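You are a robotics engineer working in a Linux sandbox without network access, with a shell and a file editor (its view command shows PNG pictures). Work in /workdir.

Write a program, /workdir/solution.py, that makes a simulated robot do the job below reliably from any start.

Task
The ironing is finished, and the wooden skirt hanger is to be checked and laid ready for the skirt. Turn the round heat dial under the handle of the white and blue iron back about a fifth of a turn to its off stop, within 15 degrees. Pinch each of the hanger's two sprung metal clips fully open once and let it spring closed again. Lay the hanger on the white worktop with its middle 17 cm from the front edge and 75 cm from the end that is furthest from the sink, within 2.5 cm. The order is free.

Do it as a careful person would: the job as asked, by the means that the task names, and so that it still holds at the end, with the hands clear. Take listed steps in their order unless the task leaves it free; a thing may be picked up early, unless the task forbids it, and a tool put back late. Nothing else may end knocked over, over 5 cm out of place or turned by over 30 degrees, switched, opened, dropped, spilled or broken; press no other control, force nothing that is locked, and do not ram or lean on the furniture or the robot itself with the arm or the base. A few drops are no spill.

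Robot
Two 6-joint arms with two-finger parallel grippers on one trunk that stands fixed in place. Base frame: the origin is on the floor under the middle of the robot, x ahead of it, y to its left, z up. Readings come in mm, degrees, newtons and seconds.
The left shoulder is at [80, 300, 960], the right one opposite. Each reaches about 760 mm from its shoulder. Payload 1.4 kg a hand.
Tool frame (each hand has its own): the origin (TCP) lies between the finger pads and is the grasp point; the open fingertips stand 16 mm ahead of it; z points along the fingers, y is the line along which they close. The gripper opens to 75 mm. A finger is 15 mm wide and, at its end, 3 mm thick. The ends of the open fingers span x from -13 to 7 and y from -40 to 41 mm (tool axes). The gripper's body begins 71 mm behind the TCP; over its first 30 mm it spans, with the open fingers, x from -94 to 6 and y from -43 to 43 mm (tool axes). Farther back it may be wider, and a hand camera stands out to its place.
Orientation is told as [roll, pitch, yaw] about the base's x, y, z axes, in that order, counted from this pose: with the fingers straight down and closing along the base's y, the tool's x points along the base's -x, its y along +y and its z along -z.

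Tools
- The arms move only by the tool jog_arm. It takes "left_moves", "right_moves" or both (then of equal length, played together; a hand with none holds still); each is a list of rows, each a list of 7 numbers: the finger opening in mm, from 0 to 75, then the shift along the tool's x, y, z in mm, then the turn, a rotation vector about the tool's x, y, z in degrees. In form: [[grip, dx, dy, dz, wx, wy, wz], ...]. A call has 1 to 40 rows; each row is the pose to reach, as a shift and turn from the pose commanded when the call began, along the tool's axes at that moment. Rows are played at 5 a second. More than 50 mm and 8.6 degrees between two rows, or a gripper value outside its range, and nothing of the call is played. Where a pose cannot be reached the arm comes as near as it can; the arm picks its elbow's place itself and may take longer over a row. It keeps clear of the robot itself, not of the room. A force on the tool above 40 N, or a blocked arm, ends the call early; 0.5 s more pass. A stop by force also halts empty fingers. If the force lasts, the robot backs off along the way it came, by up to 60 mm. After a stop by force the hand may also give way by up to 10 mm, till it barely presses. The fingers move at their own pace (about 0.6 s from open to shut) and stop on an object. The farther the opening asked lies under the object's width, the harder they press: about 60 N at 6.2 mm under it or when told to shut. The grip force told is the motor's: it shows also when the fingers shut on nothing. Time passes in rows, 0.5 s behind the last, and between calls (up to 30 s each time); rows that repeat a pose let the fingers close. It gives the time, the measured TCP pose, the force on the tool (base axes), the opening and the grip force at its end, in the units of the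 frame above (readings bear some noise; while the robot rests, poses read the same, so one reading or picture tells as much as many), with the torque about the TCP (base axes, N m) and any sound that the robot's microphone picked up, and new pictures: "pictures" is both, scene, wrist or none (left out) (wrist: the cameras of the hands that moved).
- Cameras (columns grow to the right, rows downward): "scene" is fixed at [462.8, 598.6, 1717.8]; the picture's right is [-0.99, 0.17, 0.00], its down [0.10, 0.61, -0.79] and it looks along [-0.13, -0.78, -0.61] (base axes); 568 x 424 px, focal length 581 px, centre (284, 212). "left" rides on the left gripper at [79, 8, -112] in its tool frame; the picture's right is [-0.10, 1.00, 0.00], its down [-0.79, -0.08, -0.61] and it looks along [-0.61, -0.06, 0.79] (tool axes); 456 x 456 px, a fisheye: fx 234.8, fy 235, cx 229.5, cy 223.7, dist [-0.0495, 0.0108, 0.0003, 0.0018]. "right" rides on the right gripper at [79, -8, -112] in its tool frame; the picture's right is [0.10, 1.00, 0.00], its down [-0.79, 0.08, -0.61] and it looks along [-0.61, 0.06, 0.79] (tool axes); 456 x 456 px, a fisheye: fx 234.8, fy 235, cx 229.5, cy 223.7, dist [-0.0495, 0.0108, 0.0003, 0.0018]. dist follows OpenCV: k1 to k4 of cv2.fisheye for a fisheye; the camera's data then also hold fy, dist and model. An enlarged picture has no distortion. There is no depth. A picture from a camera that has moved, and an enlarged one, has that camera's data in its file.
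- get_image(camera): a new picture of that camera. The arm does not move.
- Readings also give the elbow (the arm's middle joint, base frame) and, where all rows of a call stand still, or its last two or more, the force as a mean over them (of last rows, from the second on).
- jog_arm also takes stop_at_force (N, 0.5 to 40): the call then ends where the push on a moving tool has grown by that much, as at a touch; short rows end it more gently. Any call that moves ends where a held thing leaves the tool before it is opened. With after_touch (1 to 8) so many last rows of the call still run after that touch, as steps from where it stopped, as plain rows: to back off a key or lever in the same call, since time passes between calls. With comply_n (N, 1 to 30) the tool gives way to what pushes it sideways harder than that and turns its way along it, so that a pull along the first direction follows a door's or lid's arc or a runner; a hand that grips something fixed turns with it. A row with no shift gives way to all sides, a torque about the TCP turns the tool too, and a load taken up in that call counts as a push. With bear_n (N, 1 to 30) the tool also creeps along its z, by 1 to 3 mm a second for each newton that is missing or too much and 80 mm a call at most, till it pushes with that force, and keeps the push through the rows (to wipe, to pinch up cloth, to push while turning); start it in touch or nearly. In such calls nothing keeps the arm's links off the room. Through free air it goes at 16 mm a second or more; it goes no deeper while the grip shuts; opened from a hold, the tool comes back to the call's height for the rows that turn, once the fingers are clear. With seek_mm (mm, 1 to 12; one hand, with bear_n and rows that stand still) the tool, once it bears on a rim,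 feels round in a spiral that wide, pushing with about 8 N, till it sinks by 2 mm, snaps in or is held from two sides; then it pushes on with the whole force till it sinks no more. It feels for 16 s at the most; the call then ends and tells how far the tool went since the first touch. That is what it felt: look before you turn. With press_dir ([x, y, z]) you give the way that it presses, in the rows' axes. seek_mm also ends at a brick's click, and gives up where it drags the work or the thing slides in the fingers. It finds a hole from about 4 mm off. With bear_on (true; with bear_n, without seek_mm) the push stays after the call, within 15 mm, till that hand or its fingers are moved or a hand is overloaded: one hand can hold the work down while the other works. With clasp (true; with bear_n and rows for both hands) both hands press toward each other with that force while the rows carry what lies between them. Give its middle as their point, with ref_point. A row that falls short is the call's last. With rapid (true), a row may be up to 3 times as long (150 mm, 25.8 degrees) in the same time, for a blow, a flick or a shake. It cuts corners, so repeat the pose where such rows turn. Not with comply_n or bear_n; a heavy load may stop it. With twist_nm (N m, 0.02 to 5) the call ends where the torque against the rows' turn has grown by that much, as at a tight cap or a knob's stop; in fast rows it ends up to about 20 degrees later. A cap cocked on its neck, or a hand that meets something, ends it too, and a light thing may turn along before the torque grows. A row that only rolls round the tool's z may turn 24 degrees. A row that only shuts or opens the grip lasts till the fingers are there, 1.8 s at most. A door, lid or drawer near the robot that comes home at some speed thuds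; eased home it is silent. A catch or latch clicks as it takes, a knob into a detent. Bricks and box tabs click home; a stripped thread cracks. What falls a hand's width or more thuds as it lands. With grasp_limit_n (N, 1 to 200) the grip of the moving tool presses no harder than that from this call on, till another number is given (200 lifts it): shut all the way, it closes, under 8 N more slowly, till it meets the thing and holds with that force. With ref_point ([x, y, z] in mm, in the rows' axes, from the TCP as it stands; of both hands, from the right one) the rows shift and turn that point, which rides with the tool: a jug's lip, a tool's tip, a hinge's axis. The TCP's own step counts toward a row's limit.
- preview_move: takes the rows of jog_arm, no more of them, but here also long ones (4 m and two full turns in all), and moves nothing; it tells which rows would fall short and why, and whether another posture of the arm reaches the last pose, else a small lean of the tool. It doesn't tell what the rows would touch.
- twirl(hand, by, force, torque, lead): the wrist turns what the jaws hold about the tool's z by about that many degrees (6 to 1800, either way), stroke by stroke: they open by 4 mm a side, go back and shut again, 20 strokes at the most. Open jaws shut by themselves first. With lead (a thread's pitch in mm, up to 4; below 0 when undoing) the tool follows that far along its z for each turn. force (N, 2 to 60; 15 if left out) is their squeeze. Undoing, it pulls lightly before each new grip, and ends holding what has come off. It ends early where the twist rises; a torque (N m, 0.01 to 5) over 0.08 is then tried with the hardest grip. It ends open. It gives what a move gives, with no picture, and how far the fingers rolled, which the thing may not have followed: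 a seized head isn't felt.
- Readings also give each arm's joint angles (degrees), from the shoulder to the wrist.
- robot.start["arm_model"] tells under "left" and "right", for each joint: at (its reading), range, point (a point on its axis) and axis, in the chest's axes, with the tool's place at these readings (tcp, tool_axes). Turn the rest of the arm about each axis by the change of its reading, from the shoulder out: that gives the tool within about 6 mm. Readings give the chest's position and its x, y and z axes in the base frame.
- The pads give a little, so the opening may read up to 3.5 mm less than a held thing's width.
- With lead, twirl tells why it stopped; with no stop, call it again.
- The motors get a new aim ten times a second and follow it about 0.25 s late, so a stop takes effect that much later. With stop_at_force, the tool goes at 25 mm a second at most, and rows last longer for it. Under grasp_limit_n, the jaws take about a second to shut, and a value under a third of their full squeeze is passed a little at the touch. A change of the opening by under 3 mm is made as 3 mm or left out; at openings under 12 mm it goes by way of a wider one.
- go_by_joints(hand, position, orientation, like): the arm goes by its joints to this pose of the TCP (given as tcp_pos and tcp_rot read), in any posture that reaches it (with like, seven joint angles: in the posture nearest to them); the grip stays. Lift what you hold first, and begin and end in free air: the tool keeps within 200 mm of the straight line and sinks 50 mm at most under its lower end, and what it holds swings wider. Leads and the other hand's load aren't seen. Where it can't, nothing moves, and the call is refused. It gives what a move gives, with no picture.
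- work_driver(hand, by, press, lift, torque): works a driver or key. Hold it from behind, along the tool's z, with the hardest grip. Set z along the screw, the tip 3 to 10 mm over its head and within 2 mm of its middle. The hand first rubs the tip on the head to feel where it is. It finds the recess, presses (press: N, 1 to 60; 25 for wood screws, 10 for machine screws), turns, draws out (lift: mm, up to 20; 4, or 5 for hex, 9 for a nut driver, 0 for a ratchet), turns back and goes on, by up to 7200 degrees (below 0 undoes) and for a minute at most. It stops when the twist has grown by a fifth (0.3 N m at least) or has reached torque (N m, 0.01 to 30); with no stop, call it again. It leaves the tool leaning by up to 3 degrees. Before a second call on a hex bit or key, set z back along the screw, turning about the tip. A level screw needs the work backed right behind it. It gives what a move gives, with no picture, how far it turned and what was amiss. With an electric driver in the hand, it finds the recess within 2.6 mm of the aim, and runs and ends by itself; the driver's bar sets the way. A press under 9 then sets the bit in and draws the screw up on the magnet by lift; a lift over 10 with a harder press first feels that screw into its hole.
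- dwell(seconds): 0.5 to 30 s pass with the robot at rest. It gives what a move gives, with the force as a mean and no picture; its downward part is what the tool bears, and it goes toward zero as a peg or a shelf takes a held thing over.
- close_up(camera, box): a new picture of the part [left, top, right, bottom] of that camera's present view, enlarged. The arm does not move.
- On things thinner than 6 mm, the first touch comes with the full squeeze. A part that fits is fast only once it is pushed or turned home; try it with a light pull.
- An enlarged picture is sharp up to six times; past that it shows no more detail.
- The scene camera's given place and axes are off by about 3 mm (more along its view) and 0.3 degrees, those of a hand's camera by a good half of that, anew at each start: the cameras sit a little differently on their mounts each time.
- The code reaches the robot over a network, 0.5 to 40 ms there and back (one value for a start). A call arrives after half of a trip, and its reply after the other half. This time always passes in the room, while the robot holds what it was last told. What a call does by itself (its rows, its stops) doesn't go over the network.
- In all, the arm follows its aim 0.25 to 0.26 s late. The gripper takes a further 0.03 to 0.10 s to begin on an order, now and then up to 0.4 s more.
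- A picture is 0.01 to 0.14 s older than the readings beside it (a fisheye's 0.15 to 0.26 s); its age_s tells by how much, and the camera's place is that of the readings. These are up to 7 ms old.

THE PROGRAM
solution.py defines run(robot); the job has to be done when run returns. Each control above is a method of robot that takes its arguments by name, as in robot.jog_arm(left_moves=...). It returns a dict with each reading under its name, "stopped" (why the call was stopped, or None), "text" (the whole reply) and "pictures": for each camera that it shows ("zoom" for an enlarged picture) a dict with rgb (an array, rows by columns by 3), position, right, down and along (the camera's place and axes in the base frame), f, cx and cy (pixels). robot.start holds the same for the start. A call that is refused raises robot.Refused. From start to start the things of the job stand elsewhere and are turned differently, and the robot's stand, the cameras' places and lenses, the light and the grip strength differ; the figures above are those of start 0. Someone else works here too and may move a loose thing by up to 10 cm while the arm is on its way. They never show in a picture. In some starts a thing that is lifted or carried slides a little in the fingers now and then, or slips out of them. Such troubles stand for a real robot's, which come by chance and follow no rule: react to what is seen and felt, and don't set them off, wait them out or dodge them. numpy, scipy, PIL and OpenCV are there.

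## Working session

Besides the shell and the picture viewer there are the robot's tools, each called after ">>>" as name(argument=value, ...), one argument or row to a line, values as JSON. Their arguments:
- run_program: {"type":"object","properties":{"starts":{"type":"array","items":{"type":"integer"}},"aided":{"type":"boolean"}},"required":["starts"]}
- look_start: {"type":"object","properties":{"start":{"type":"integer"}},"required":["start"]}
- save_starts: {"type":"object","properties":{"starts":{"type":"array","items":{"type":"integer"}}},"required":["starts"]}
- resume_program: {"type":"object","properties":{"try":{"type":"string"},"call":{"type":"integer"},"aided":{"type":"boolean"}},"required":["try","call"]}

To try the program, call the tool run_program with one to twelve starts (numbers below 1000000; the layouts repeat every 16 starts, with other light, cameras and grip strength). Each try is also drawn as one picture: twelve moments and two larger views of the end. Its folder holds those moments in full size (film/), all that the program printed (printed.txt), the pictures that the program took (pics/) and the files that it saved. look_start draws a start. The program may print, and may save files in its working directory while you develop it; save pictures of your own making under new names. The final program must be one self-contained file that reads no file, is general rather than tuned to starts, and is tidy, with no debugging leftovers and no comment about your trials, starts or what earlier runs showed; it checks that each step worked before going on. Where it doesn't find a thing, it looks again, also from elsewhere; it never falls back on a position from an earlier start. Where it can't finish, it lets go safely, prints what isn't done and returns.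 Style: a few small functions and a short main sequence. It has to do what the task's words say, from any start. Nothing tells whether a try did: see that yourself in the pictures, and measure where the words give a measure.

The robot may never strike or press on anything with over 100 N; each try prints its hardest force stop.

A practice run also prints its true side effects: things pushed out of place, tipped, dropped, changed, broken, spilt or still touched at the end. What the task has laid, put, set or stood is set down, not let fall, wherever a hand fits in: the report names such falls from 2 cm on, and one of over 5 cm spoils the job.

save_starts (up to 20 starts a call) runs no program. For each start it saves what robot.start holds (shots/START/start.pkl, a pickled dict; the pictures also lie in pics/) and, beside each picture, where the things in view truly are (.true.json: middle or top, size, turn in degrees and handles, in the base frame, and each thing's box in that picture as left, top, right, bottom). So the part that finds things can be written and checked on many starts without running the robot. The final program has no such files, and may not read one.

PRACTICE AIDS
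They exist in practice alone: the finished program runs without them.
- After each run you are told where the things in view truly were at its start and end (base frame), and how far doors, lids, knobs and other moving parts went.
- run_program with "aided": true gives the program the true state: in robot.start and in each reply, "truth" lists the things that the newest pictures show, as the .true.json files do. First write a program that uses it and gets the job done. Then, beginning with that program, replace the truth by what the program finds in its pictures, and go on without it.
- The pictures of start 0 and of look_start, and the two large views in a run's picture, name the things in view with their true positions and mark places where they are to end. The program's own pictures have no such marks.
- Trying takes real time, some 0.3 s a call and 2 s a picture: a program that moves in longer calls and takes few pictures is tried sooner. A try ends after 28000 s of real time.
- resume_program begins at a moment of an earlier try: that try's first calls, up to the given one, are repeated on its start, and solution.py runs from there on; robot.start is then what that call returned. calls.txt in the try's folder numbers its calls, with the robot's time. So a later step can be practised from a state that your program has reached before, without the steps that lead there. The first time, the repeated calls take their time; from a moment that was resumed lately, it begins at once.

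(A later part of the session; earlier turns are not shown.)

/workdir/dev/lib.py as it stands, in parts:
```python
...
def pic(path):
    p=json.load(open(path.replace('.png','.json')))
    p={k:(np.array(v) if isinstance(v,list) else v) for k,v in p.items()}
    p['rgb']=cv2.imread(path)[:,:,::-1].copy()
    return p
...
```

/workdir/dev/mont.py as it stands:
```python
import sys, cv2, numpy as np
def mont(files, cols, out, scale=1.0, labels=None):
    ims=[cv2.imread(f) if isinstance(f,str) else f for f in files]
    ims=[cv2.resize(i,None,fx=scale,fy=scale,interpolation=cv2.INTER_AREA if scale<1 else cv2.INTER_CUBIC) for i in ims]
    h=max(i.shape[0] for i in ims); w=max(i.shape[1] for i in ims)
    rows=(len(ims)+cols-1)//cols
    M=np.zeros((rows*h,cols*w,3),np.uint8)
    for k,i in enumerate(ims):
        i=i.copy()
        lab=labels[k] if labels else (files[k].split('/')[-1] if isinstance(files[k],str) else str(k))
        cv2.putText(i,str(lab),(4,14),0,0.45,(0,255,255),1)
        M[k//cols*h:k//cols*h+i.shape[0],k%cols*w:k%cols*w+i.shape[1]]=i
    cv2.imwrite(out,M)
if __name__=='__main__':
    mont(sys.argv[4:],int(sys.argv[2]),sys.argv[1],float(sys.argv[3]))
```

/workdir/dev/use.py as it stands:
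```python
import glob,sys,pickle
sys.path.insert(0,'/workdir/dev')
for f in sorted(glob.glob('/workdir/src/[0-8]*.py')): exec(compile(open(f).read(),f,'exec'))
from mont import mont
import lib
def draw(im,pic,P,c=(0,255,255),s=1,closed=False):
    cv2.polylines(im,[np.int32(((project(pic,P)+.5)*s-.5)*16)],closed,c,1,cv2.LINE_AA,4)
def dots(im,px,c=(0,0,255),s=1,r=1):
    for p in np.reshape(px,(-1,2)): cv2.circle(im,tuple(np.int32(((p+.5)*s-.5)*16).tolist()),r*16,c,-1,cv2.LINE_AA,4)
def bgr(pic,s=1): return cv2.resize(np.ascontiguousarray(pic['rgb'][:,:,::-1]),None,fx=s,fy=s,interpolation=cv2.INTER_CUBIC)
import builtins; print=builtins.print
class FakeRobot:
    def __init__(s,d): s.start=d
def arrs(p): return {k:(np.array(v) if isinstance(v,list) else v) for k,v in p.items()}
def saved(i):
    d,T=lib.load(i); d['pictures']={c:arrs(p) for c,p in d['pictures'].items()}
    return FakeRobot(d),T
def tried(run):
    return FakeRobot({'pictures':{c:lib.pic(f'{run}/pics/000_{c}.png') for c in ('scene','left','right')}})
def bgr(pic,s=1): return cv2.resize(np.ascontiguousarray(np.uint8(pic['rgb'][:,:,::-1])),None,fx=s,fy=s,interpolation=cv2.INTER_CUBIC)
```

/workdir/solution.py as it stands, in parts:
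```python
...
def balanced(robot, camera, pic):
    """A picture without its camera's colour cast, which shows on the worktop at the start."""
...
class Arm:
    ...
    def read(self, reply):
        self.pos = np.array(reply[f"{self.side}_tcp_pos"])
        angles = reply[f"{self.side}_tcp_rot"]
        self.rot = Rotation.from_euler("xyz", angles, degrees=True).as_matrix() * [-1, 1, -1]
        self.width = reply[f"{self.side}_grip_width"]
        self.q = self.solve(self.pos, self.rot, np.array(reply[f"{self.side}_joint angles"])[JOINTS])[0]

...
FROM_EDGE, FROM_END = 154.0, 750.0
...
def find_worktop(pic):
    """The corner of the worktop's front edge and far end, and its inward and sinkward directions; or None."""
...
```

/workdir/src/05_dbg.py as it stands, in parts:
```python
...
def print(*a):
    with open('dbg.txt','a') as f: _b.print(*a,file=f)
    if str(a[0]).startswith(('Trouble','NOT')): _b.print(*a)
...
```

>>> run_program(
  starts=[210,213,222,225,303,321,322,324,335,348,354,372],
  aided=true,
)

```text
start 210: the program crashed; ended at 33 s after 11 calls; force stops 0; side effects: none; picture: runs/039_start210/film.png
truly, at the start (base frame, mm): steam iron heat dial middle [575.0, -421.0, 1018.0], turned to 70.0 degrees (shut 0.0, open 270.0); skirt hanger left clip middle [576.0, -85.0, 923.0], turned to -0.0 degrees (shut 0.0, open 22.0); skirt hanger right clip middle [356.0, -85.0, 923.0], turned to -0.0 degrees (shut 0.0, open 22.0); skirt hanger middle [466.0, -106.0, 916.0], turned -180.0 degrees; white worktop top [480.0, 0.0, 910.0], turned -180.0 degrees; washer programme dial middle [299.0, 320.0, 754.0], turned to 0.0 degrees (shut 0.0, open 300.0); washer start button middle [305.0, 523.0, 730.0], slid to -0.0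 (shut 0.0, open 3.0); washer extra rinse button middle [305.0, 567.0, 730.0], slid to -0.0 (shut 0.0, open 3.0); steam iron middle [569.0, -419.0, 1035.0], turned 160.0 degrees; washer spin speed button middle [305.0, 611.0, 730.0], slid to -0.0 (shut 0.0, open 3.0); steam iron cord middle [621.0, -488.0, 918.0]; detergent drawer middle [367.0, 760.0, 736.0], slid to 0.0 (shut 0.0, open 150.0)
truly, at the end (base frame, mm): steam iron heat dial middle [575.0, -421.0, 1018.0], turned to 70.0 degrees (shut 0.0, open 270.0); skirt hanger left clip middle [576.0, -85.0, 923.0], turned to -0.0 degrees (shut 0.0, open 22.0); skirt hanger right clip middle [356.0, -85.0, 923.0], turned to -0.0 degrees (shut 0.0, open 22.0); skirt hanger middle [466.0, -106.0, 916.0], turned -180.0 degrees; white worktop top [480.0, 0.0, 910.0], turned -180.0 degrees; steam iron middle [569.0, -419.0, 1035.0], turned 160.0 degrees; washer start button middle [305.0, 523.0, 730.0], slid to -0.0 (shut 0.0, open 3.0); washer extra rinse button middle [305.0, 567.0, 730.0], slid to -0.0 (shut 0.0, open 3.0); washer spin speed button middle [305.0, 611.0, 730.0], slid to -0.0 (shut 0.0, open 3.0); washer programme dial middle [299.0, 320.0, 754.0], turned to 0.0 degrees (shut 0.0, open 300.0); steam iron cord middle [621.0, -488.0, 918.0]; detergent drawer middle [367.0, 760.0, 736.0], slid to 0.0 (shut 0.0, open 150.0)
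truly, parts that move: steam iron heat dial turns from 0 (shut) to 270 (open) degrees: 70 at the start, 70 to 70 on the way, 70 at the end; skirt hanger left clip turns from 0 (shut) to 22 (open) degrees: -0 at the start, -0 to -0 on the way, -0 at the end; skirt hanger right clip turns from 0 (shut) to 22 (open) degrees: -0 at the start, -0 to -0 on the way, -0 at the end; washer programme dial turns from 0 (shut) to 300 (open) degrees: 0 at the start, 0 to 0 on the way, 0 at the end; washer start button slides from 0 (shut) to 3 (open) mm: -0 at the start, -0 to -0 on the way, -0 at the end; washer extra rinse button slides from 0 (shut) to 3 (open) mm: -0 at the start, -0 to -0 on the way, -0 at the end; washer spin speed button slides from 0 (shut) to 3 (open) mm: -0 at the start, -0 to -0 on the way, -0 at the end; detergent drawer slides from 0 (shut) to 150 (open) mm: 0 at the start, 0 to 0 on the way, 0 at the end
top [12. -4.  0.]
iron (array([-6., -4.,  0.]), array([-0.  , -0.01,  0.  ]))
look only

start 213: the program crashed; ended at 36 s after 12 calls; force stops 0; side effects: none; picture: runs/039_start213/film.png
truly, at the start (base frame, mm): steam iron heat dial middle [625.0, -521.0, 1018.0], turned to 70.0 degrees (shut 0.0, open 270.0); skirt hanger left clip middle [619.0, -261.0, 923.0], turned to -0.0 degrees (shut 0.0, open 22.0); skirt hanger right clip middle [399.0, -261.0, 923.0], turned to -0.0 degrees (shut 0.0, open 22.0); skirt hanger middle [509.0, -282.0, 916.0], turned -180.0 degrees; white worktop top [530.0, -100.0, 910.0], turned -180.0 degrees; washer programme dial middle [349.0, 220.0, 754.0], turned to 0.0 degrees (shut 0.0, open 300.0); washer start button middle [355.0, 423.0, 730.0], slid to -0.0 (shut 0.0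, open 3.0); washer extra rinse button middle [355.0, 467.0, 730.0], slid to -0.0 (shut 0.0, open 3.0); washer spin speed button middle [355.0, 511.0, 730.0], slid to -0.0 (shut 0.0, open 3.0); bucket handle middle [399.0, 31.0, 666.0], turned to -0.0 degrees (shut 0.0, open 200.0); detergent drawer middle [417.0, 660.0, 736.0], slid to 0.0 (shut 0.0, open 150.0); bucket middle [452.0, -45.0, 601.0], turned -180.0 degrees; steam iron middle [619.0, -519.0, 1035.0], turned 160.0 degrees
truly, at the end (base frame, mm): steam iron heat dial middle [625.0, -521.0, 1018.0], turned to 70.0 degrees (shut 0.0, open 270.0); skirt hanger left clip middle [619.0, -261.0, 923.0], turned to -0.0 degrees (shut 0.0, open 22.0); skirt hanger right clip middle [399.0, -261.0, 923.0], turned to -0.0 degrees (shut 0.0, open 22.0); skirt hanger middle [509.0, -282.0, 916.0], turned -180.0 degrees; white worktop top [530.0, -100.0, 910.0], turned -180.0 degrees; boiler mains switch middle [261.0, -637.0, 1101.0], turned to 10.0 degrees (shut -10.0, open 10.0); washer spin speed button middle [355.0, 511.0, 730.0], slid to -0.0 (shut 0.0, open 3.0); washer extra rinse button middle [355.0, 467.0, 730.0], slid to -0.0 (shut 0.0, open 3.0); washer start button middle [355.0, 423.0, 730.0], slid to -0.0 (shut 0.0, open 3.0); steam iron middle [619.0, -519.0, 1035.0], turned 160.0 degrees; detergent drawer middle [417.0, 660.0, 736.0], slid to 0.0 (shut 0.0, open 150.0)
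truly, parts that move: steam iron heat dial turns from 0 (shut) to 270 (open) degrees: 70 at the start, 70 to 70 on the way, 70 at the end; skirt hanger left clip turns from 0 (shut) to 22 (open) degrees: -0 at the start, -0 to -0 on the way, -0 at the end; skirt hanger right clip turns from 0 (shut) to 22 (open) degrees: -0 at the start, -0 to -0 on the way, -0 at the end; washer programme dial turns from 0 (shut) to 300 (open) degrees: 0 at the start, 0 to 0 on the way, 0 at the end; washer start button slides from 0 (shut) to 3 (open) mm: -0 at the start, -0 to -0 on the way, -0 at the end; washer extra rinse button slides from 0 (shut) to 3 (open) mm: -0 at the start, -0 to -0 on the way, -0 at the end; washer spin speed button slides from 0 (shut) to 3 (open) mm: -0 at the start, -0 to -0 on the way, -0 at the end; bucket handle turns from 0 (shut) to 200 (open) degrees: -0 at the start, -0 to -0 on the way, -0 at the end
top [9. 7. 0.]
iron (array([-9., -4.,  0.]), array([0.01, 0.01, 0.  ]))
look only

start 222: the program crashed; ended at 34 s after 11 calls; force stops 0; side effects: none; picture: runs/039_start222/film.png
truly, at the start (base frame, mm): steam iron heat dial middle [575.0, -621.0, 1018.0], turned to 70.0 degrees (shut 0.0, open 270.0); skirt hanger left clip middle [551.0, -194.0, 923.0], turned to -0.0 degrees (shut 0.0, open 22.0); skirt hanger right clip middle [331.0, -194.0, 923.0], turned to -0.0 degrees (shut 0.0, open 22.0); skirt hanger middle [441.0, -215.0, 916.0], turned -180.0 degrees; white worktop top [480.0, -200.0, 910.0], turned -180.0 degrees; washer start button middle [305.0, 323.0, 730.0], slid to -0.0 (shut 0.0, open 3.0); washer extra rinse button middle [305.0, 367.0, 730.0], slid to -0.0 (shut 0.0, open 3.0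); washer spin speed button middle [305.0, 411.0, 730.0], slid to -0.0 (shut 0.0, open 3.0); washer programme dial middle [299.0, 120.0, 754.0], turned to 0.0 degrees (shut 0.0, open 300.0); steam iron middle [569.0, -619.0, 1035.0], turned 160.0 degrees; detergent drawer middle [367.0, 560.0, 736.0], slid to 0.0 (shut 0.0, open 150.0); handkerchief middle [718.0, 372.0, 918.0], its own corners [[817.0, 483.0, 919.0], [610.0, 468.0, 918.0], [619.0, 261.0, 918.0], [826.0, 274.0, 918.0]], 100% lying open
truly, at the end (base frame, mm): steam iron heat dial middle [575.0, -621.0, 1018.0], turned to 70.0 degrees (shut 0.0, open 270.0); skirt hanger left clip middle [551.0, -194.0, 923.0], turned to -0.0 degrees (shut 0.0, open 22.0); skirt hanger right clip middle [331.0, -194.0, 923.0], turned to -0.0 degrees (shut 0.0, open 22.0); skirt hanger middle [441.0, -215.0, 916.0], turned -180.0 degrees; white worktop top [480.0, -200.0, 910.0], turned -180.0 degrees; washer spin speed button middle [305.0, 411.0, 730.0], slid to -0.0 (shut 0.0, open 3.0); detergent drawer middle [367.0, 560.0, 736.0], slid to 0.0 (shut 0.0, open 150.0); washer extra rinse button middle [305.0, 367.0, 730.0], slid to -0.0 (shut 0.0, open 3.0); washer start button middle [305.0, 323.0, 730.0], slid to -0.0 (shut 0.0, open 3.0); bucket handle middle [349.0, -69.0, 666.0], turned to -0.0 degrees (shut 0.0, open 200.0); steam iron middle [569.0, -619.0, 1035.0], turned 160.0 degrees
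truly, parts that move: steam iron heat dial turns from 0 (shut) to 270 (open) degrees: 70 at the start, 70 to 70 on the way, 70 at the end; skirt hanger left clip turns from 0 (shut) to 22 (open) degrees: -0 at the start, -0 to -0 on the way, -0 at the end; skirt hanger right clip turns from 0 (shut) to 22 (open) degrees: -0 at the start, -0 to -0 on the way, -0 at the end; washer start button slides from 0 (shut) to 3 (open) mm: -0 at the start, -0 to -0 on the way, -0 at the end; washer extra rinse button slides from 0 (shut) to 3 (open) mm: -0 at the start, -0 to -0 on the way, -0 at the end; washer spin speed button slides from 0 (shut) to 3 (open) mm: -0 at the start, -0 to -0 on the way, -0 at the end; washer programme dial turns from 0 (shut) to 300 (open) degrees: 0 at the start, 0 to 0 on the way, 0 at the end; detergent drawer slides from 0 (shut) to 150 (open) mm: 0 at the start, 0 to 0 on the way, 0 at the end
top [14.  5.  0.]
iron (array([ 2., -5.,  0.]), array([0.01, 0.03, 0.  ]))
look only

start 225: the program crashed; ended at 36 s after 12 calls; force stops 0; side effects: none; picture: runs/039_start225/film.png
truly, at the start (base frame, mm): steam iron heat dial middle [625.0, -471.0, 1018.0], turned to 70.0 degrees (shut 0.0, open 270.0); skirt hanger left clip middle [629.0, -260.0, 923.0], turned to -0.0 degrees (shut 0.0, open 22.0); skirt hanger right clip middle [409.0, -260.0, 923.0], turned to -0.0 degrees (shut 0.0, open 22.0); skirt hanger middle [519.0, -281.0, 916.0], turned -180.0 degrees; white worktop top [530.0, -50.0, 910.0], turned -180.0 degrees; washer programme dial middle [349.0, 270.0, 754.0], turned to 0.0 degrees (shut 0.0, open 300.0); washer start button middle [355.0, 473.0, 730.0], slid to -0.0 (shut 0.0, open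 3.0); washer extra rinse button middle [355.0, 517.0, 730.0], slid to -0.0 (shut 0.0, open 3.0); washer spin speed button middle [355.0, 561.0, 730.0], slid to -0.0 (shut 0.0, open 3.0); bucket handle middle [399.0, 81.0, 666.0], turned to -0.0 degrees (shut 0.0, open 200.0); boiler mains switch middle [261.0, -587.0, 1101.0], turned to 10.0 degrees (shut -10.0, open 10.0); steam iron middle [619.0, -469.0, 1035.0], turned 160.0 degrees; steam iron cord middle [671.0, -538.0, 918.0]; bucket middle [452.0, 5.0, 601.0], turned -180.0 degrees
truly, at the end (base frame, mm): steam iron heat dial middle [625.0, -471.0, 1018.0], turned to 70.0 degrees (shut 0.0, open 270.0); skirt hanger left clip middle [629.0, -260.0, 923.0], turned to -0.0 degrees (shut 0.0, open 22.0); skirt hanger right clip middle [409.0, -260.0, 923.0], turned to -0.0 degrees (shut 0.0, open 22.0); skirt hanger middle [519.0, -281.0, 916.0], turned -180.0 degrees; white worktop top [530.0, -50.0, 910.0], turned -180.0 degrees; washer extra rinse button middle [355.0, 517.0, 730.0], slid to -0.0 (shut 0.0, open 3.0); washer spin speed button middle [355.0, 561.0, 730.0], slid to -0.0 (shut 0.0, open 3.0); washer start button middle [355.0, 473.0, 730.0], slid to -0.0 (shut 0.0, open 3.0); steam iron middle [619.0, -469.0, 1035.0], turned 160.0 degrees; washer programme dial middle [349.0, 270.0, 754.0], turned to 0.0 degrees (shut 0.0, open 300.0); detergent drawer middle [417.0, 710.0, 736.0], slid to 0.0 (shut 0.0, open 150.0); steam iron cord middle [671.0, -538.0, 918.0]
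truly, parts that move: steam iron heat dial turns from 0 (shut) to 270 (open) degrees: 70 at the start, 70 to 70 on the way, 70 at the end; skirt hanger left clip turns from 0 (shut) to 22 (open) degrees: -0 at the start, -0 to -0 on the way, -0 at the end; skirt hanger right clip turns from 0 (shut) to 22 (open) degrees: -0 at the start, -0 to -0 on the way, -0 at the end; washer programme dial turns from 0 (shut) to 300 (open) degrees: 0 at the start, 0 to 0 on the way, 0 at the end; washer start button slides from 0 (shut) to 3 (open) mm: -0 at the start, -0 to -0 on the way, -0 at the end; washer extra rinse button slides from 0 (shut) to 3 (open) mm: -0 at the start, -0 to -0 on the way, -0 at the end; washer spin speed button slides from 0 (shut) to 3 (open) mm: -0 at the start, -0 to -0 on the way, -0 at the end; bucket handle turns from 0 (shut) to 200 (open) degrees: -0 at the start, -0 to -0 on the way, -0 at the end
top [5. 8. 0.]
iron (array([ 7., -8.,  0.]), array([0.01, 0.01, 0.  ]))
look only

start 303: the program crashed; ended at 33 s after 11 calls; force stops 0; side effects: none; picture: runs/039_start303/film.png
truly, at the start (base frame, mm): steam iron heat dial middle [575.0, -421.0, 1018.0], turned to 70.0 degrees (shut 0.0, open 270.0); skirt hanger left clip middle [582.0, -126.0, 923.0], turned to -0.0 degrees (shut 0.0, open 22.0); skirt hanger right clip middle [362.0, -126.0, 923.0], turned to -0.0 degrees (shut 0.0, open 22.0); skirt hanger middle [472.0, -147.0, 916.0], turned -180.0 degrees; white worktop top [480.0, 0.0, 910.0], turned -180.0 degrees; washer start button middle [305.0, 523.0, 730.0], slid to -0.0 (shut 0.0, open 3.0); washer programme dial middle [299.0, 320.0, 754.0], turned to 0.0 degrees (shut 0.0, open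 300.0); washer extra rinse button middle [305.0, 567.0, 730.0], slid to -0.0 (shut 0.0, open 3.0); steam iron middle [569.0, -419.0, 1035.0], turned 160.0 degrees; washer spin speed button middle [305.0, 611.0, 730.0], slid to -0.0 (shut 0.0, open 3.0); steam iron cord middle [621.0, -488.0, 918.0]; detergent drawer middle [367.0, 760.0, 736.0], slid to 0.0 (shut 0.0, open 150.0)
truly, at the end (base frame, mm): steam iron heat dial middle [575.0, -421.0, 1018.0], turned to 70.0 degrees (shut 0.0, open 270.0); skirt hanger left clip middle [582.0, -126.0, 923.0], turned to -0.0 degrees (shut 0.0, open 22.0); skirt hanger right clip middle [362.0, -126.0, 923.0], turned to -0.0 degrees (shut 0.0, open 22.0); skirt hanger middle [472.0, -147.0, 916.0], turned -180.0 degrees; white worktop top [480.0, 0.0, 910.0], turned -180.0 degrees; steam iron middle [569.0, -419.0, 1035.0], turned 160.0 degrees; washer start button middle [305.0, 523.0, 730.0], slid to -0.0 (shut 0.0, open 3.0); washer extra rinse button middle [305.0, 567.0, 730.0], slid to -0.0 (shut 0.0, open 3.0); washer spin speed button middle [305.0, 611.0, 730.0], slid to -0.0 (shut 0.0, open 3.0); washer programme dial middle [299.0, 320.0, 754.0], turned to 0.0 degrees (shut 0.0, open 300.0); steam iron cord middle [621.0, -488.0, 918.0]; detergent drawer middle [367.0, 760.0, 736.0], slid to 0.0 (shut 0.0, open 150.0)
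truly, parts that move: steam iron heat dial turns from 0 (shut) to 270 (open) degrees: 70 at the start, 70 to 70 on the way, 70 at the end; skirt hanger left clip turns from 0 (shut) to 22 (open) degrees: -0 at the start, -0 to -0 on the way, -0 at the end; skirt hanger right clip turns from 0 (shut) to 22 (open) degrees: -0 at the start, -0 to -0 on the way, -0 at the end; washer start button slides from 0 (shut) to 3 (open) mm: -0 at the start, -0 to -0 on the way, -0 at the end; washer programme dial turns from 0 (shut) to 300 (open) degrees: 0 at the start, 0 to 0 on the way, 0 at the end; washer extra rinse button slides from 0 (shut) to 3 (open) mm: -0 at the start, -0 to -0 on the way, -0 at the end; washer spin speed button slides from 0 (shut) to 3 (open) mm: -0 at the start, -0 to -0 on the way, -0 at the end; detergent drawer slides from 0 (shut) to 150 (open) mm: 0 at the start, 0 to 0 on the way, 0 at the end
top [ 7. 12.  0.]
iron (array([17.,  5.,  0.]), array([0.01, 0.01, 0.  ]))
look only

start 321: the program crashed; ended at 36 s after 12 calls; force stops 0; side effects: none; picture: runs/039_start321/film.png
truly, at the start (base frame, mm): steam iron heat dial middle [625.0, -471.0, 1018.0], turned to 70.0 degrees (shut 0.0, open 270.0); skirt hanger left clip middle [629.0, -260.0, 923.0], turned to -0.0 degrees (shut 0.0, open 22.0); skirt hanger right clip middle [409.0, -260.0, 923.0], turned to -0.0 degrees (shut 0.0, open 22.0); skirt hanger middle [519.0, -281.0, 916.0], turned -180.0 degrees; white worktop top [530.0, -50.0, 910.0], turned -180.0 degrees; washer programme dial middle [349.0, 270.0, 754.0], turned to 0.0 degrees (shut 0.0, open 300.0); washer start button middle [355.0, 473.0, 730.0], slid to -0.0 (shut 0.0, open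 3.0); washer extra rinse button middle [355.0, 517.0, 730.0], slid to -0.0 (shut 0.0, open 3.0); washer spin speed button middle [355.0, 561.0, 730.0], slid to -0.0 (shut 0.0, open 3.0); bucket handle middle [399.0, 81.0, 666.0], turned to -0.0 degrees (shut 0.0, open 200.0); steam iron middle [619.0, -469.0, 1035.0], turned 160.0 degrees; steam iron cord middle [671.0, -538.0, 918.0]; bucket middle [452.0, 5.0, 601.0], turned -180.0 degrees; detergent drawer middle [417.0, 710.0, 736.0], slid to 0.0 (shut 0.0, open 150.0)
truly, at the end (base frame, mm): steam iron heat dial middle [625.0, -471.0, 1018.0], turned to 70.0 degrees (shut 0.0, open 270.0); skirt hanger left clip middle [629.0, -260.0, 923.0], turned to -0.0 degrees (shut 0.0, open 22.0); skirt hanger right clip middle [409.0, -260.0, 923.0], turned to -0.0 degrees (shut 0.0, open 22.0); skirt hanger middle [519.0, -281.0, 916.0], turned -180.0 degrees; white worktop top [530.0, -50.0, 910.0], turned -180.0 degrees; boiler mains switch middle [261.0, -587.0, 1101.0], turned to 10.0 degrees (shut -10.0, open 10.0); washer extra rinse button middle [355.0, 517.0, 730.0], slid to -0.0 (shut 0.0, open 3.0); washer spin speed button middle [355.0, 561.0, 730.0], slid to -0.0 (shut 0.0, open 3.0); washer start button middle [355.0, 473.0, 730.0], slid to -0.0 (shut 0.0, open 3.0); steam iron middle [619.0, -469.0, 1035.0], turned 160.0 degrees; washer programme dial middle [349.0, 270.0, 754.0], turned to 0.0 degrees (shut 0.0, open 300.0); detergent drawer middle [417.0, 710.0, 736.0], slid to 0.0 (shut 0.0, open 150.0); steam iron cord middle [671.0, -538.0, 918.0]
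truly, parts that move: steam iron heat dial turns from 0 (shut) to 270 (open) degrees: 70 at the start, 70 to 70 on the way, 70 at the end; skirt hanger left clip turns from 0 (shut) to 22 (open) degrees: -0 at the start, -0 to -0 on the way, -0 at the end; skirt hanger right clip turns from 0 (shut) to 22 (open) degrees: -0 at the start, -0 to -0 on the way, -0 at the end; washer programme dial turns from 0 (shut) to 300 (open) degrees: 0 at the start, 0 to 0 on the way, 0 at the end; washer start button slides from 0 (shut) to 3 (open) mm: -0 at the start, -0 to -0 on the way, -0 at the end; washer extra rinse button slides from 0 (shut) to 3 (open) mm: -0 at the start, -0 to -0 on the way, -0 at the end; washer spin speed button slides from 0 (shut) to 3 (open) mm: -0 at the start, -0 to -0 on the way, -0 at the end; bucket handle turns from 0 (shut) to 200 (open) degrees: -0 at the start, -0 to -0 on the way, -0 at the end
top [8. 7. 0.]
iron (array([ 9., -2.,  0.]), array([-0.  , -0.01,  0.  ]))
look only

start 322: the program crashed; ended at 33 s after 11 calls; force stops 0; side effects: none; picture: runs/039_start322/film.png
truly, at the start (base frame, mm): steam iron heat dial middle [575.0, -421.0, 1018.0], turned to 70.0 degrees (shut 0.0, open 270.0); skirt hanger left clip middle [576.0, -85.0, 923.0], turned to -0.0 degrees (shut 0.0, open 22.0); skirt hanger right clip middle [356.0, -85.0, 923.0], turned to -0.0 degrees (shut 0.0, open 22.0); skirt hanger middle [466.0, -106.0, 916.0], turned -180.0 degrees; white worktop top [480.0, 0.0, 910.0], turned -180.0 degrees; washer programme dial middle [299.0, 320.0, 754.0], turned to 0.0 degrees (shut 0.0, open 300.0); washer start button middle [305.0, 523.0, 730.0], slid to -0.0 (shut 0.0, open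 3.0); washer extra rinse button middle [305.0, 567.0, 730.0], slid to -0.0 (shut 0.0, open 3.0); steam iron middle [569.0, -419.0, 1035.0], turned 160.0 degrees; washer spin speed button middle [305.0, 611.0, 730.0], slid to -0.0 (shut 0.0, open 3.0); steam iron cord middle [621.0, -488.0, 918.0]; detergent drawer middle [367.0, 760.0, 736.0], slid to 0.0 (shut 0.0, open 150.0)
truly, at the end (base frame, mm): steam iron heat dial middle [575.0, -421.0, 1018.0], turned to 70.0 degrees (shut 0.0, open 270.0); skirt hanger left clip middle [576.0, -85.0, 923.0], turned to -0.0 degrees (shut 0.0, open 22.0); skirt hanger right clip middle [356.0, -85.0, 923.0], turned to -0.0 degrees (shut 0.0, open 22.0); skirt hanger middle [466.0, -106.0, 916.0], turned -180.0 degrees; white worktop top [480.0, 0.0, 910.0], turned -180.0 degrees; boiler mains switch middle [211.0, -537.0, 1101.0], turned to 10.0 degrees (shut -10.0, open 10.0); steam iron middle [569.0, -419.0, 1035.0], turned 160.0 degrees; washer start button middle [305.0, 523.0, 730.0], slid to -0.0 (shut 0.0, open 3.0); washer extra rinse button middle [305.0, 567.0, 730.0], slid to -0.0 (shut 0.0, open 3.0); washer spin speed button middle [305.0, 611.0, 730.0], slid to -0.0 (shut 0.0, open 3.0); washer programme dial middle [299.0, 320.0, 754.0], turned to 0.0 degrees (shut 0.0, open 300.0); steam iron cord middle [621.0, -488.0, 918.0]; detergent drawer middle [367.0, 760.0, 736.0], slid to 0.0 (shut 0.0, open 150.0)
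truly, parts that move: steam iron heat dial turns from 0 (shut) to 270 (open) degrees: 70 at the start, 70 to 70 on the way, 70 at the end; skirt hanger left clip turns from 0 (shut) to 22 (open) degrees: -0 at the start, -0 to -0 on the way, -0 at the end; skirt hanger right clip turns from 0 (shut) to 22 (open) degrees: -0 at the start, -0 to -0 on the way, -0 at the end; washer programme dial turns from 0 (shut) to 300 (open) degrees: 0 at the start, 0 to 0 on the way, 0 at the end; washer start button slides from 0 (shut) to 3 (open) mm: -0 at the start, -0 to -0 on the way, -0 at the end; washer extra rinse button slides from 0 (shut) to 3 (open) mm: -0 at the start, -0 to -0 on the way, -0 at the end; washer spin speed button slides from 0 (shut) to 3 (open) mm: -0 at the start, -0 to -0 on the way, -0 at the end; detergent drawer slides from 0 (shut) to 150 (open) mm: 0 at the start, 0 to 0 on the way, 0 at the end
top [11. -7.  0.]
iron (array([-5., -8.,  0.]), array([0., 0., 0.]))
look only

start 324: the program crashed; ended at 36 s after 12 calls; force stops 0; side effects: none; picture: runs/039_start324/film.png
truly, at the start (base frame, mm): steam iron heat dial middle [625.0, -471.0, 1018.0], turned to 70.0 degrees (shut 0.0, open 270.0); skirt hanger left clip middle [606.0, -162.0, 923.0], turned to -0.0 degrees (shut 0.0, open 22.0); skirt hanger right clip middle [386.0, -162.0, 923.0], turned to -0.0 degrees (shut 0.0, open 22.0); skirt hanger middle [496.0, -183.0, 916.0], turned -180.0 degrees; white worktop top [530.0, -50.0, 910.0], turned -180.0 degrees; washer programme dial middle [349.0, 270.0, 754.0], turned to 0.0 degrees (shut 0.0, open 300.0); washer start button middle [355.0, 473.0, 730.0], slid to -0.0 (shut 0.0, open 3.0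); washer extra rinse button middle [355.0, 517.0, 730.0], slid to -0.0 (shut 0.0, open 3.0); washer spin speed button middle [355.0, 561.0, 730.0], slid to -0.0 (shut 0.0, open 3.0); bucket handle middle [399.0, 81.0, 666.0], turned to -0.0 degrees (shut 0.0, open 200.0); steam iron middle [619.0, -469.0, 1035.0], turned 160.0 degrees; steam iron cord middle [671.0, -538.0, 918.0]; bucket middle [452.0, 5.0, 601.0], turned -180.0 degrees
truly, at the end (base frame, mm): steam iron heat dial middle [625.0, -471.0, 1018.0], turned to 70.0 degrees (shut 0.0, open 270.0); skirt hanger left clip middle [606.0, -162.0, 923.0], turned to -0.0 degrees (shut 0.0, open 22.0); skirt hanger right clip middle [386.0, -162.0, 923.0], turned to -0.0 degrees (shut 0.0, open 22.0); skirt hanger middle [496.0, -183.0, 916.0], turned -180.0 degrees; white worktop top [530.0, -50.0, 910.0], turned -180.0 degrees; boiler mains switch middle [261.0, -587.0, 1101.0], turned to 10.0 degrees (shut -10.0, open 10.0); washer extra rinse button middle [355.0, 517.0, 730.0], slid to -0.0 (shut 0.0, open 3.0); washer spin speed button middle [355.0, 561.0, 730.0], slid to -0.0 (shut 0.0, open 3.0); washer start button middle [355.0, 473.0, 730.0], slid to -0.0 (shut 0.0, open 3.0); steam iron middle [619.0, -469.0, 1035.0], turned 160.0 degrees; washer programme dial middle [349.0, 270.0, 754.0], turned to 0.0 degrees (shut 0.0, open 300.0); detergent drawer middle [417.0, 710.0, 736.0], slid to 0.0 (shut 0.0, open 150.0); steam iron cord middle [671.0, -538.0, 918.0]
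truly, parts that move: steam iron heat dial turns from 0 (shut) to 270 (open) degrees: 70 at the start, 70 to 70 on the way, 70 at the end; skirt hanger left clip turns from 0 (shut) to 22 (open) degrees: -0 at the start, -0 to -0 on the way, -0 at the end; skirt hanger right clip turns from 0 (shut) to 22 (open) degrees: -0 at the start, -0 to -0 on the way, -0 at the end; washer programme dial turns from 0 (shut) to 300 (open) degrees: 0 at the start, 0 to 0 on the way, 0 at the end; washer start button slides from 0 (shut) to 3 (open) mm: -0 at the start, -0 to -0 on the way, -0 at the end; washer extra rinse button slides from 0 (shut) to 3 (open) mm: -0 at the start, -0 to -0 on the way, -0 at the end; washer spin speed button slides from 0 (shut) to 3 (open) mm: -0 at the start, -0 to -0 on the way, -0 at the end; bucket handle turns from 0 (shut) to 200 (open) degrees: -0 at the start, -0 to -0 on the way, -0 at the end
top [ 8. -4.  0.]
iron (array([ 12., -11.,   0.]), array([-0.01, -0.02,  0.  ]))
look only

start 335: the program crashed; ended at 33 s after 11 calls; force stops 0; side effects: none; picture: runs/039_start335/film.png
truly, at the start (base frame, mm): steam iron heat dial middle [575.0, -421.0, 1018.0], turned to 70.0 degrees (shut 0.0, open 270.0); skirt hanger left clip middle [582.0, -126.0, 923.0], turned to -0.0 degrees (shut 0.0, open 22.0); skirt hanger right clip middle [362.0, -126.0, 923.0], turned to -0.0 degrees (shut 0.0, open 22.0); skirt hanger middle [472.0, -147.0, 916.0], turned -180.0 degrees; white worktop top [480.0, 0.0, 910.0], turned -180.0 degrees; washer start button middle [305.0, 523.0, 730.0], slid to -0.0 (shut 0.0, open 3.0); washer programme dial middle [299.0, 320.0, 754.0], turned to 0.0 degrees (shut 0.0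, open 300.0); washer extra rinse button middle [305.0, 567.0, 730.0], slid to -0.0 (shut 0.0, open 3.0); steam iron middle [569.0, -419.0, 1035.0], turned 160.0 degrees; washer spin speed button middle [305.0, 611.0, 730.0], slid to -0.0 (shut 0.0, open 3.0); steam iron cord middle [621.0, -488.0, 918.0]; detergent drawer middle [367.0, 760.0, 736.0], slid to 0.0 (shut 0.0, open 150.0)
truly, at the end (base frame, mm): steam iron heat dial middle [575.0, -421.0, 1018.0], turned to 70.0 degrees (shut 0.0, open 270.0); skirt hanger left clip middle [582.0, -126.0, 923.0], turned to -0.0 degrees (shut 0.0, open 22.0); skirt hanger right clip middle [362.0, -126.0, 923.0], turned to -0.0 degrees (shut 0.0, open 22.0); skirt hanger middle [472.0, -147.0, 916.0], turned -180.0 degrees; white worktop top [480.0, 0.0, 910.0], turned -180.0 degrees; steam iron middle [569.0, -419.0, 1035.0], turned 160.0 degrees; washer start button middle [305.0, 523.0, 730.0], slid to -0.0 (shut 0.0, open 3.0); washer extra rinse button middle [305.0, 567.0, 730.0], slid to -0.0 (shut 0.0, open 3.0); washer spin speed button middle [305.0, 611.0, 730.0], slid to -0.0 (shut 0.0, open 3.0); washer programme dial middle [299.0, 320.0, 754.0], turned to 0.0 degrees (shut 0.0, open 300.0); steam iron cord middle [621.0, -488.0, 918.0]; detergent drawer middle [367.0, 760.0, 736.0], slid to 0.0 (shut 0.0, open 150.0)
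truly, parts that move: steam iron heat dial turns from 0 (shut) to 270 (open) degrees: 70 at the start, 70 to 70 on the way, 70 at the end; skirt hanger left clip turns from 0 (shut) to 22 (open) degrees: -0 at the start, -0 to -0 on the way, -0 at the end; skirt hanger right clip turns from 0 (shut) to 22 (open) degrees: -0 at the start, -0 to -0 on the way, -0 at the end; washer start button slides from 0 (shut) to 3 (open) mm: -0 at the start, -0 to -0 on the way, -0 at the end; washer programme dial turns from 0 (shut) to 300 (open) degrees: 0 at the start, 0 to 0 on the way, 0 at the end; washer extra rinse button slides from 0 (shut) to 3 (open) mm: -0 at the start, -0 to -0 on the way, -0 at the end; washer spin speed button slides from 0 (shut) to 3 (open) mm: -0 at the start, -0 to -0 on the way, -0 at the end; detergent drawer slides from 0 (shut) to 150 (open) mm: 0 at the start, 0 to 0 on the way, 0 at the end
top [16.  1.  0.]
iron (array([16.,  6.,  0.]), array([0.01, 0.02, 0.  ]))
look only

start 348: the program crashed; ended at 33 s after 11 calls; force stops 0; side effects: none; picture: runs/039_start348/film.png
truly, at the start (base frame, mm): steam iron heat dial middle [575.0, -521.0, 1018.0], turned to 70.0 degrees (shut 0.0, open 270.0); skirt hanger left clip middle [587.0, -230.0, 923.0], turned to -0.0 degrees (shut 0.0, open 22.0); skirt hanger right clip middle [367.0, -230.0, 923.0], turned to -0.0 degrees (shut 0.0, open 22.0); skirt hanger middle [477.0, -251.0, 916.0], turned -180.0 degrees; white worktop top [480.0, -100.0, 910.0], turned -180.0 degrees; washer extra rinse button middle [305.0, 467.0, 730.0], slid to -0.0 (shut 0.0, open 3.0); washer spin speed button middle [305.0, 511.0, 730.0], slid to -0.0 (shut 0.0, open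 3.0); washer start button middle [305.0, 423.0, 730.0], slid to -0.0 (shut 0.0, open 3.0); steam iron middle [569.0, -519.0, 1035.0], turned 160.0 degrees; detergent drawer middle [367.0, 660.0, 736.0], slid to 0.0 (shut 0.0, open 150.0); washer programme dial middle [299.0, 220.0, 754.0], turned to 0.0 degrees (shut 0.0, open 300.0); steam iron cord middle [621.0, -588.0, 918.0]
truly, at the end (base frame, mm): steam iron heat dial middle [575.0, -521.0, 1018.0], turned to 70.0 degrees (shut 0.0, open 270.0); skirt hanger left clip middle [587.0, -230.0, 923.0], turned to -0.0 degrees (shut 0.0, open 22.0); skirt hanger right clip middle [367.0, -230.0, 923.0], turned to -0.0 degrees (shut 0.0, open 22.0); skirt hanger middle [477.0, -251.0, 916.0], turned -180.0 degrees; white worktop top [480.0, -100.0, 910.0], turned -180.0 degrees; washer spin speed button middle [305.0, 511.0, 730.0], slid to -0.0 (shut 0.0, open 3.0); washer extra rinse button middle [305.0, 467.0, 730.0], slid to -0.0 (shut 0.0, open 3.0); boiler mains switch middle [211.0, -637.0, 1101.0], turned to 10.0 degrees (shut -10.0, open 10.0); washer start button middle [305.0, 423.0, 730.0], slid to -0.0 (shut 0.0, open 3.0); steam iron middle [569.0, -519.0, 1035.0], turned 160.0 degrees; detergent drawer middle [367.0, 660.0, 736.0], slid to 0.0 (shut 0.0, open 150.0); steam iron cord middle [621.0, -588.0, 918.0]
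truly, parts that move: steam iron heat dial turns from 0 (shut) to 270 (open) degrees: 70 at the start, 70 to 70 on the way, 70 at the end; skirt hanger left clip turns from 0 (shut) to 22 (open) degrees: -0 at the start, -0 to -0 on the way, -0 at the end; skirt hanger right clip turns from 0 (shut) to 22 (open) degrees: -0 at the start, -0 to -0 on the way, -0 at the end; washer extra rinse button slides from 0 (shut) to 3 (open) mm: -0 at the start, -0 to -0 on the way, -0 at the end; washer spin speed button slides from 0 (shut) to 3 (open) mm: -0 at the start, -0 to -0 on the way, -0 at the end; washer start button slides from 0 (shut) to 3 (open) mm: -0 at the start, -0 to -0 on the way, -0 at the end; detergent drawer slides from 0 (shut) to 150 (open) mm: 0 at the start, 0 to 0 on the way, 0 at the end; washer programme dial turns from 0 (shut) to 300 (open) degrees: 0 at the start, 0 to 0 on the way, 0 at the end
top [ 1. -7.  0.]
iron (array([9., 6., 0.]), array([0.01, 0.03, 0.  ]))
look only

start 354: the program crashed; ended at 33 s after 11 calls; force stops 0; side effects: none; picture: runs/039_start354/film.png
truly, at the start (base frame, mm): steam iron heat dial middle [575.0, -421.0, 1018.0], turned to 70.0 degrees (shut 0.0, open 270.0); skirt hanger left clip middle [576.0, -85.0, 923.0], turned to -0.0 degrees (shut 0.0, open 22.0); skirt hanger right clip middle [356.0, -85.0, 923.0], turned to -0.0 degrees (shut 0.0, open 22.0); skirt hanger middle [466.0, -106.0, 916.0], turned -180.0 degrees; white worktop top [480.0, 0.0, 910.0], turned -180.0 degrees; washer programme dial middle [299.0, 320.0, 754.0], turned to 0.0 degrees (shut 0.0, open 300.0); washer start button middle [305.0, 523.0, 730.0], slid to -0.0 (shut 0.0, open 3.0);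 washer extra rinse button middle [305.0, 567.0, 730.0], slid to -0.0 (shut 0.0, open 3.0); steam iron middle [569.0, -419.0, 1035.0], turned 160.0 degrees; washer spin speed button middle [305.0, 611.0, 730.0], slid to -0.0 (shut 0.0, open 3.0); steam iron cord middle [621.0, -488.0, 918.0]; detergent drawer middle [367.0, 760.0, 736.0], slid to 0.0 (shut 0.0, open 150.0)
truly, at the end (base frame, mm): steam iron heat dial middle [575.0, -421.0, 1018.0], turned to 70.0 degrees (shut 0.0, open 270.0); skirt hanger left clip middle [576.0, -85.0, 923.0], turned to -0.0 degrees (shut 0.0, open 22.0); skirt hanger right clip middle [356.0, -85.0, 923.0], turned to -0.0 degrees (shut 0.0, open 22.0); skirt hanger middle [466.0, -106.0, 916.0], turned -180.0 degrees; white worktop top [480.0, 0.0, 910.0], turned -180.0 degrees; steam iron middle [569.0, -419.0, 1035.0], turned 160.0 degrees; washer start button middle [305.0, 523.0, 730.0], slid to -0.0 (shut 0.0, open 3.0); washer extra rinse button middle [305.0, 567.0, 730.0], slid to -0.0 (shut 0.0, open 3.0); washer spin speed button middle [305.0, 611.0, 730.0], slid to -0.0 (shut 0.0, open 3.0); washer programme dial middle [299.0, 320.0, 754.0], turned to 0.0 degrees (shut 0.0, open 300.0); steam iron cord middle [621.0, -488.0, 918.0]; detergent drawer middle [367.0, 760.0, 736.0], slid to 0.0 (shut 0.0, open 150.0)
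truly, parts that move: steam iron heat dial turns from 0 (shut) to 270 (open) degrees: 70 at the start, 70 to 70 on the way, 70 at the end; skirt hanger left clip turns from 0 (shut) to 22 (open) degrees: -0 at the start, -0 to -0 on the way, -0 at the end; skirt hanger right clip turns from 0 (shut) to 22 (open) degrees: -0 at the start, -0 to -0 on the way, -0 at the end; washer programme dial turns from 0 (shut) to 300 (open) degrees: 0 at the start, 0 to 0 on the way, 0 at the end; washer start button slides from 0 (shut) to 3 (open) mm: -0 at the start, -0 to -0 on the way, -0 at the end; washer extra rinse button slides from 0 (shut) to 3 (open) mm: -0 at the start, -0 to -0 on the way, -0 at the end; washer spin speed button slides from 0 (shut) to 3 (open) mm: -0 at the start, -0 to -0 on the way, -0 at the end; detergent drawer slides from 0 (shut) to 150 (open) mm: 0 at the start, 0 to 0 on the way, 0 at the end
top [9. 6. 0.]
iron (array([-6., -3.,  0.]), array([-0.  , -0.01,  0.  ]))
look only

start 372: the program crashed; ended at 36 s after 12 calls; force stops 0; side effects: none; picture: runs/039_start372/film.png
truly, at the start (base frame, mm): steam iron heat dial middle [625.0, -471.0, 1018.0], turned to 70.0 degrees (shut 0.0, open 270.0); skirt hanger left clip middle [606.0, -162.0, 923.0], turned to -0.0 degrees (shut 0.0, open 22.0); skirt hanger right clip middle [386.0, -162.0, 923.0], turned to -0.0 degrees (shut 0.0, open 22.0); skirt hanger middle [496.0, -183.0, 916.0], turned -180.0 degrees; white worktop top [530.0, -50.0, 910.0], turned -180.0 degrees; washer programme dial middle [349.0, 270.0, 754.0], turned to 0.0 degrees (shut 0.0, open 300.0); washer start button middle [355.0, 473.0, 730.0], slid to -0.0 (shut 0.0, open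 3.0); washer extra rinse button middle [355.0, 517.0, 730.0], slid to -0.0 (shut 0.0, open 3.0); washer spin speed button middle [355.0, 561.0, 730.0], slid to -0.0 (shut 0.0, open 3.0); bucket handle middle [399.0, 81.0, 666.0], turned to -0.0 degrees (shut 0.0, open 200.0); boiler mains switch middle [261.0, -587.0, 1101.0], turned to 10.0 degrees (shut -10.0, open 10.0); steam iron middle [619.0, -469.0, 1035.0], turned 160.0 degrees; steam iron cord middle [671.0, -538.0, 918.0]; bucket middle [452.0, 5.0, 601.0], turned -180.0 degrees; detergent drawer middle [417.0, 710.0, 736.0], slid to 0.0 (shut 0.0, open 150.0)
truly, at the end (base frame, mm): steam iron heat dial middle [625.0, -471.0, 1018.0], turned to 70.0 degrees (shut 0.0, open 270.0); skirt hanger left clip middle [606.0, -162.0, 923.0], turned to -0.0 degrees (shut 0.0, open 22.0); skirt hanger right clip middle [386.0, -162.0, 923.0], turned to -0.0 degrees (shut 0.0, open 22.0); skirt hanger middle [496.0, -183.0, 916.0], turned -180.0 degrees; white worktop top [530.0, -50.0, 910.0], turned -180.0 degrees; washer extra rinse button middle [355.0, 517.0, 730.0], slid to -0.0 (shut 0.0, open 3.0); washer spin speed button middle [355.0, 561.0, 730.0], slid to -0.0 (shut 0.0, open 3.0); washer start button middle [355.0, 473.0, 730.0], slid to -0.0 (shut 0.0, open 3.0); steam iron middle [619.0, -469.0, 1035.0], turned 160.0 degrees; washer programme dial middle [349.0, 270.0, 754.0], turned to 0.0 degrees (shut 0.0, open 300.0); detergent drawer middle [417.0, 710.0, 736.0], slid to 0.0 (shut 0.0, open 150.0); steam iron cord middle [671.0, -538.0, 918.0]
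truly, parts that move: steam iron heat dial turns from 0 (shut) to 270 (open) degrees: 70 at the start, 70 to 70 on the way, 70 at the end; skirt hanger left clip turns from 0 (shut) to 22 (open) degrees: -0 at the start, -0 to -0 on the way, -0 at the end; skirt hanger right clip turns from 0 (shut) to 22 (open) degrees: -0 at the start, -0 to -0 on the way, -0 at the end; washer programme dial turns from 0 (shut) to 300 (open) degrees: 0 at the start, 0 to 0 on the way, 0 at the end; washer start button slides from 0 (shut) to 3 (open) mm: -0 at the start, -0 to -0 on the way, -0 at the end; washer extra rinse button slides from 0 (shut) to 3 (open) mm: -0 at the start, -0 to -0 on the way, -0 at the end; washer spin speed button slides from 0 (shut) to 3 (open) mm: -0 at the start, -0 to -0 on the way, -0 at the end; bucket handle turns from 0 (shut) to 200 (open) degrees: -0 at the start, -0 to -0 on the way, -0 at the end
top [ 6. 11.  0.]
iron (array([ 14., -11.,   0.]), array([0.01, 0.01, 0.  ]))
look only
```

```bash
cd /workdir && cp keep/final034.py solution.py && cat > dev/t67.py <<'E'
exec(open('/workdir/dev/use.py').read())
ims=[]
for i in (210,213,222,225,303,321,322,324,335,348,354,372):
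    rb,T=saved(i); f=sorted(glob.glob(f'runs/039_start{i}/pics/*_right.png'))[-1]
    p=balanced(rb,'right',lib.pic(f)); w=find_worktop(p)
    s=balanced(rb,'scene',lib.pic(sorted(glob.glob(f'runs/039_start{i}/pics/*_scene.png'))[-1])); 
    a=DBG.top if hasattr(DBG,'top') else None
    find_worktop(s)
    print(i,None if w is None else (w[0]+FROM_EDGE*w[1]+FROM_END*w[2]-T['white worktop']['top']-np.array([-10,200,0])).round(),np.round(DBG.top,1))
    ims.append(bgr(p))
cv2.imwrite('/tmp/a.png',np.hstack(ims[:3]))
E
python3 dev/t67.py
```

```text
210 None [15.   1.6  4.6  1.3]
213 None [13.   2.6  3.6  1. ]
222 None [13.5  1.   4.7  0.6]
225 None [11.8  1.   3.8  1.9]
303 None [14.1  1.5  4.   1.2]
321 None [13.   1.6  3.5  1. ]
322 None [10.3  1.   4.7  1.7]
324 None [11.3  1.8  3.4  1.1]
335 None [17.   1.5  4.1  0.6]
348 None [12.   1.6  3.9  1.2]
354 None [13.2  1.1  4.1  1.2]
372 None [13.2  1.3  5.4  1.2]
```

View /tmp/a.png

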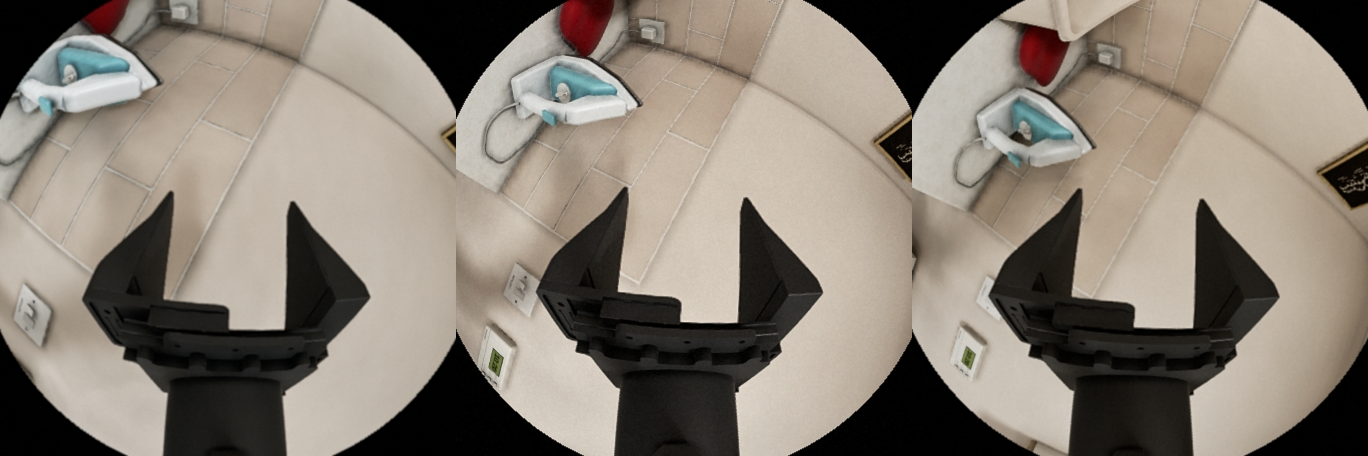

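```bash
cd /workdir && cat > dev/t68.py <<'E'
exec(open('/workdir/dev/use.py').read())
import os
from collections import defaultdict
G=defaultdict(list)
for i in sorted(map(int,os.listdir('shots'))):
    rb,T=saved(i); p=balanced(rb,'right',rb.start['pictures']['right']); w=find_worktop(p)
    G[(round(rb.start['right_joint angles'][0]/5)*5,round(T['white worktop']['top'][1]))].append(None if w is None else (w[0]+FROM_EDGE*w[1]+FROM_END*w[2]-T['white worktop']['top']-np.array([-10,200,0])).round()[:2].astype(int).tolist())
for k in sorted(G): print(k,G[k][:9])
E
python3 dev/t68.py
```

```text
(-35, -200) [[-3, 13], [-1, 7], [1, 10], [0, 13], [-5, 12], [1, 8], [1, 6], [0, 6], [-5, 9]]
(-35, -150) [[11, -52], [-13, 13], [21, -5], [24, -26], [-38, 36], [24, -25], [-38, 31], [15, -48], [-15, 11]]
(-35, -100) [[28, 100], [39, -7], [-16, 30], [26, 11], [36, -1], [29, 11], [39, -5], [-16, 28], [22, 14]]
(-15, -100) [None, None, None, None, None, None, None, None, None]
(-15, 0) [None, None, None, None, None, None, None, None, None]
(0, -100) [None, None, None, None, None, None, None, None, None]
(0, -50) [None, None, None, None, None, None, None, None, None]
```

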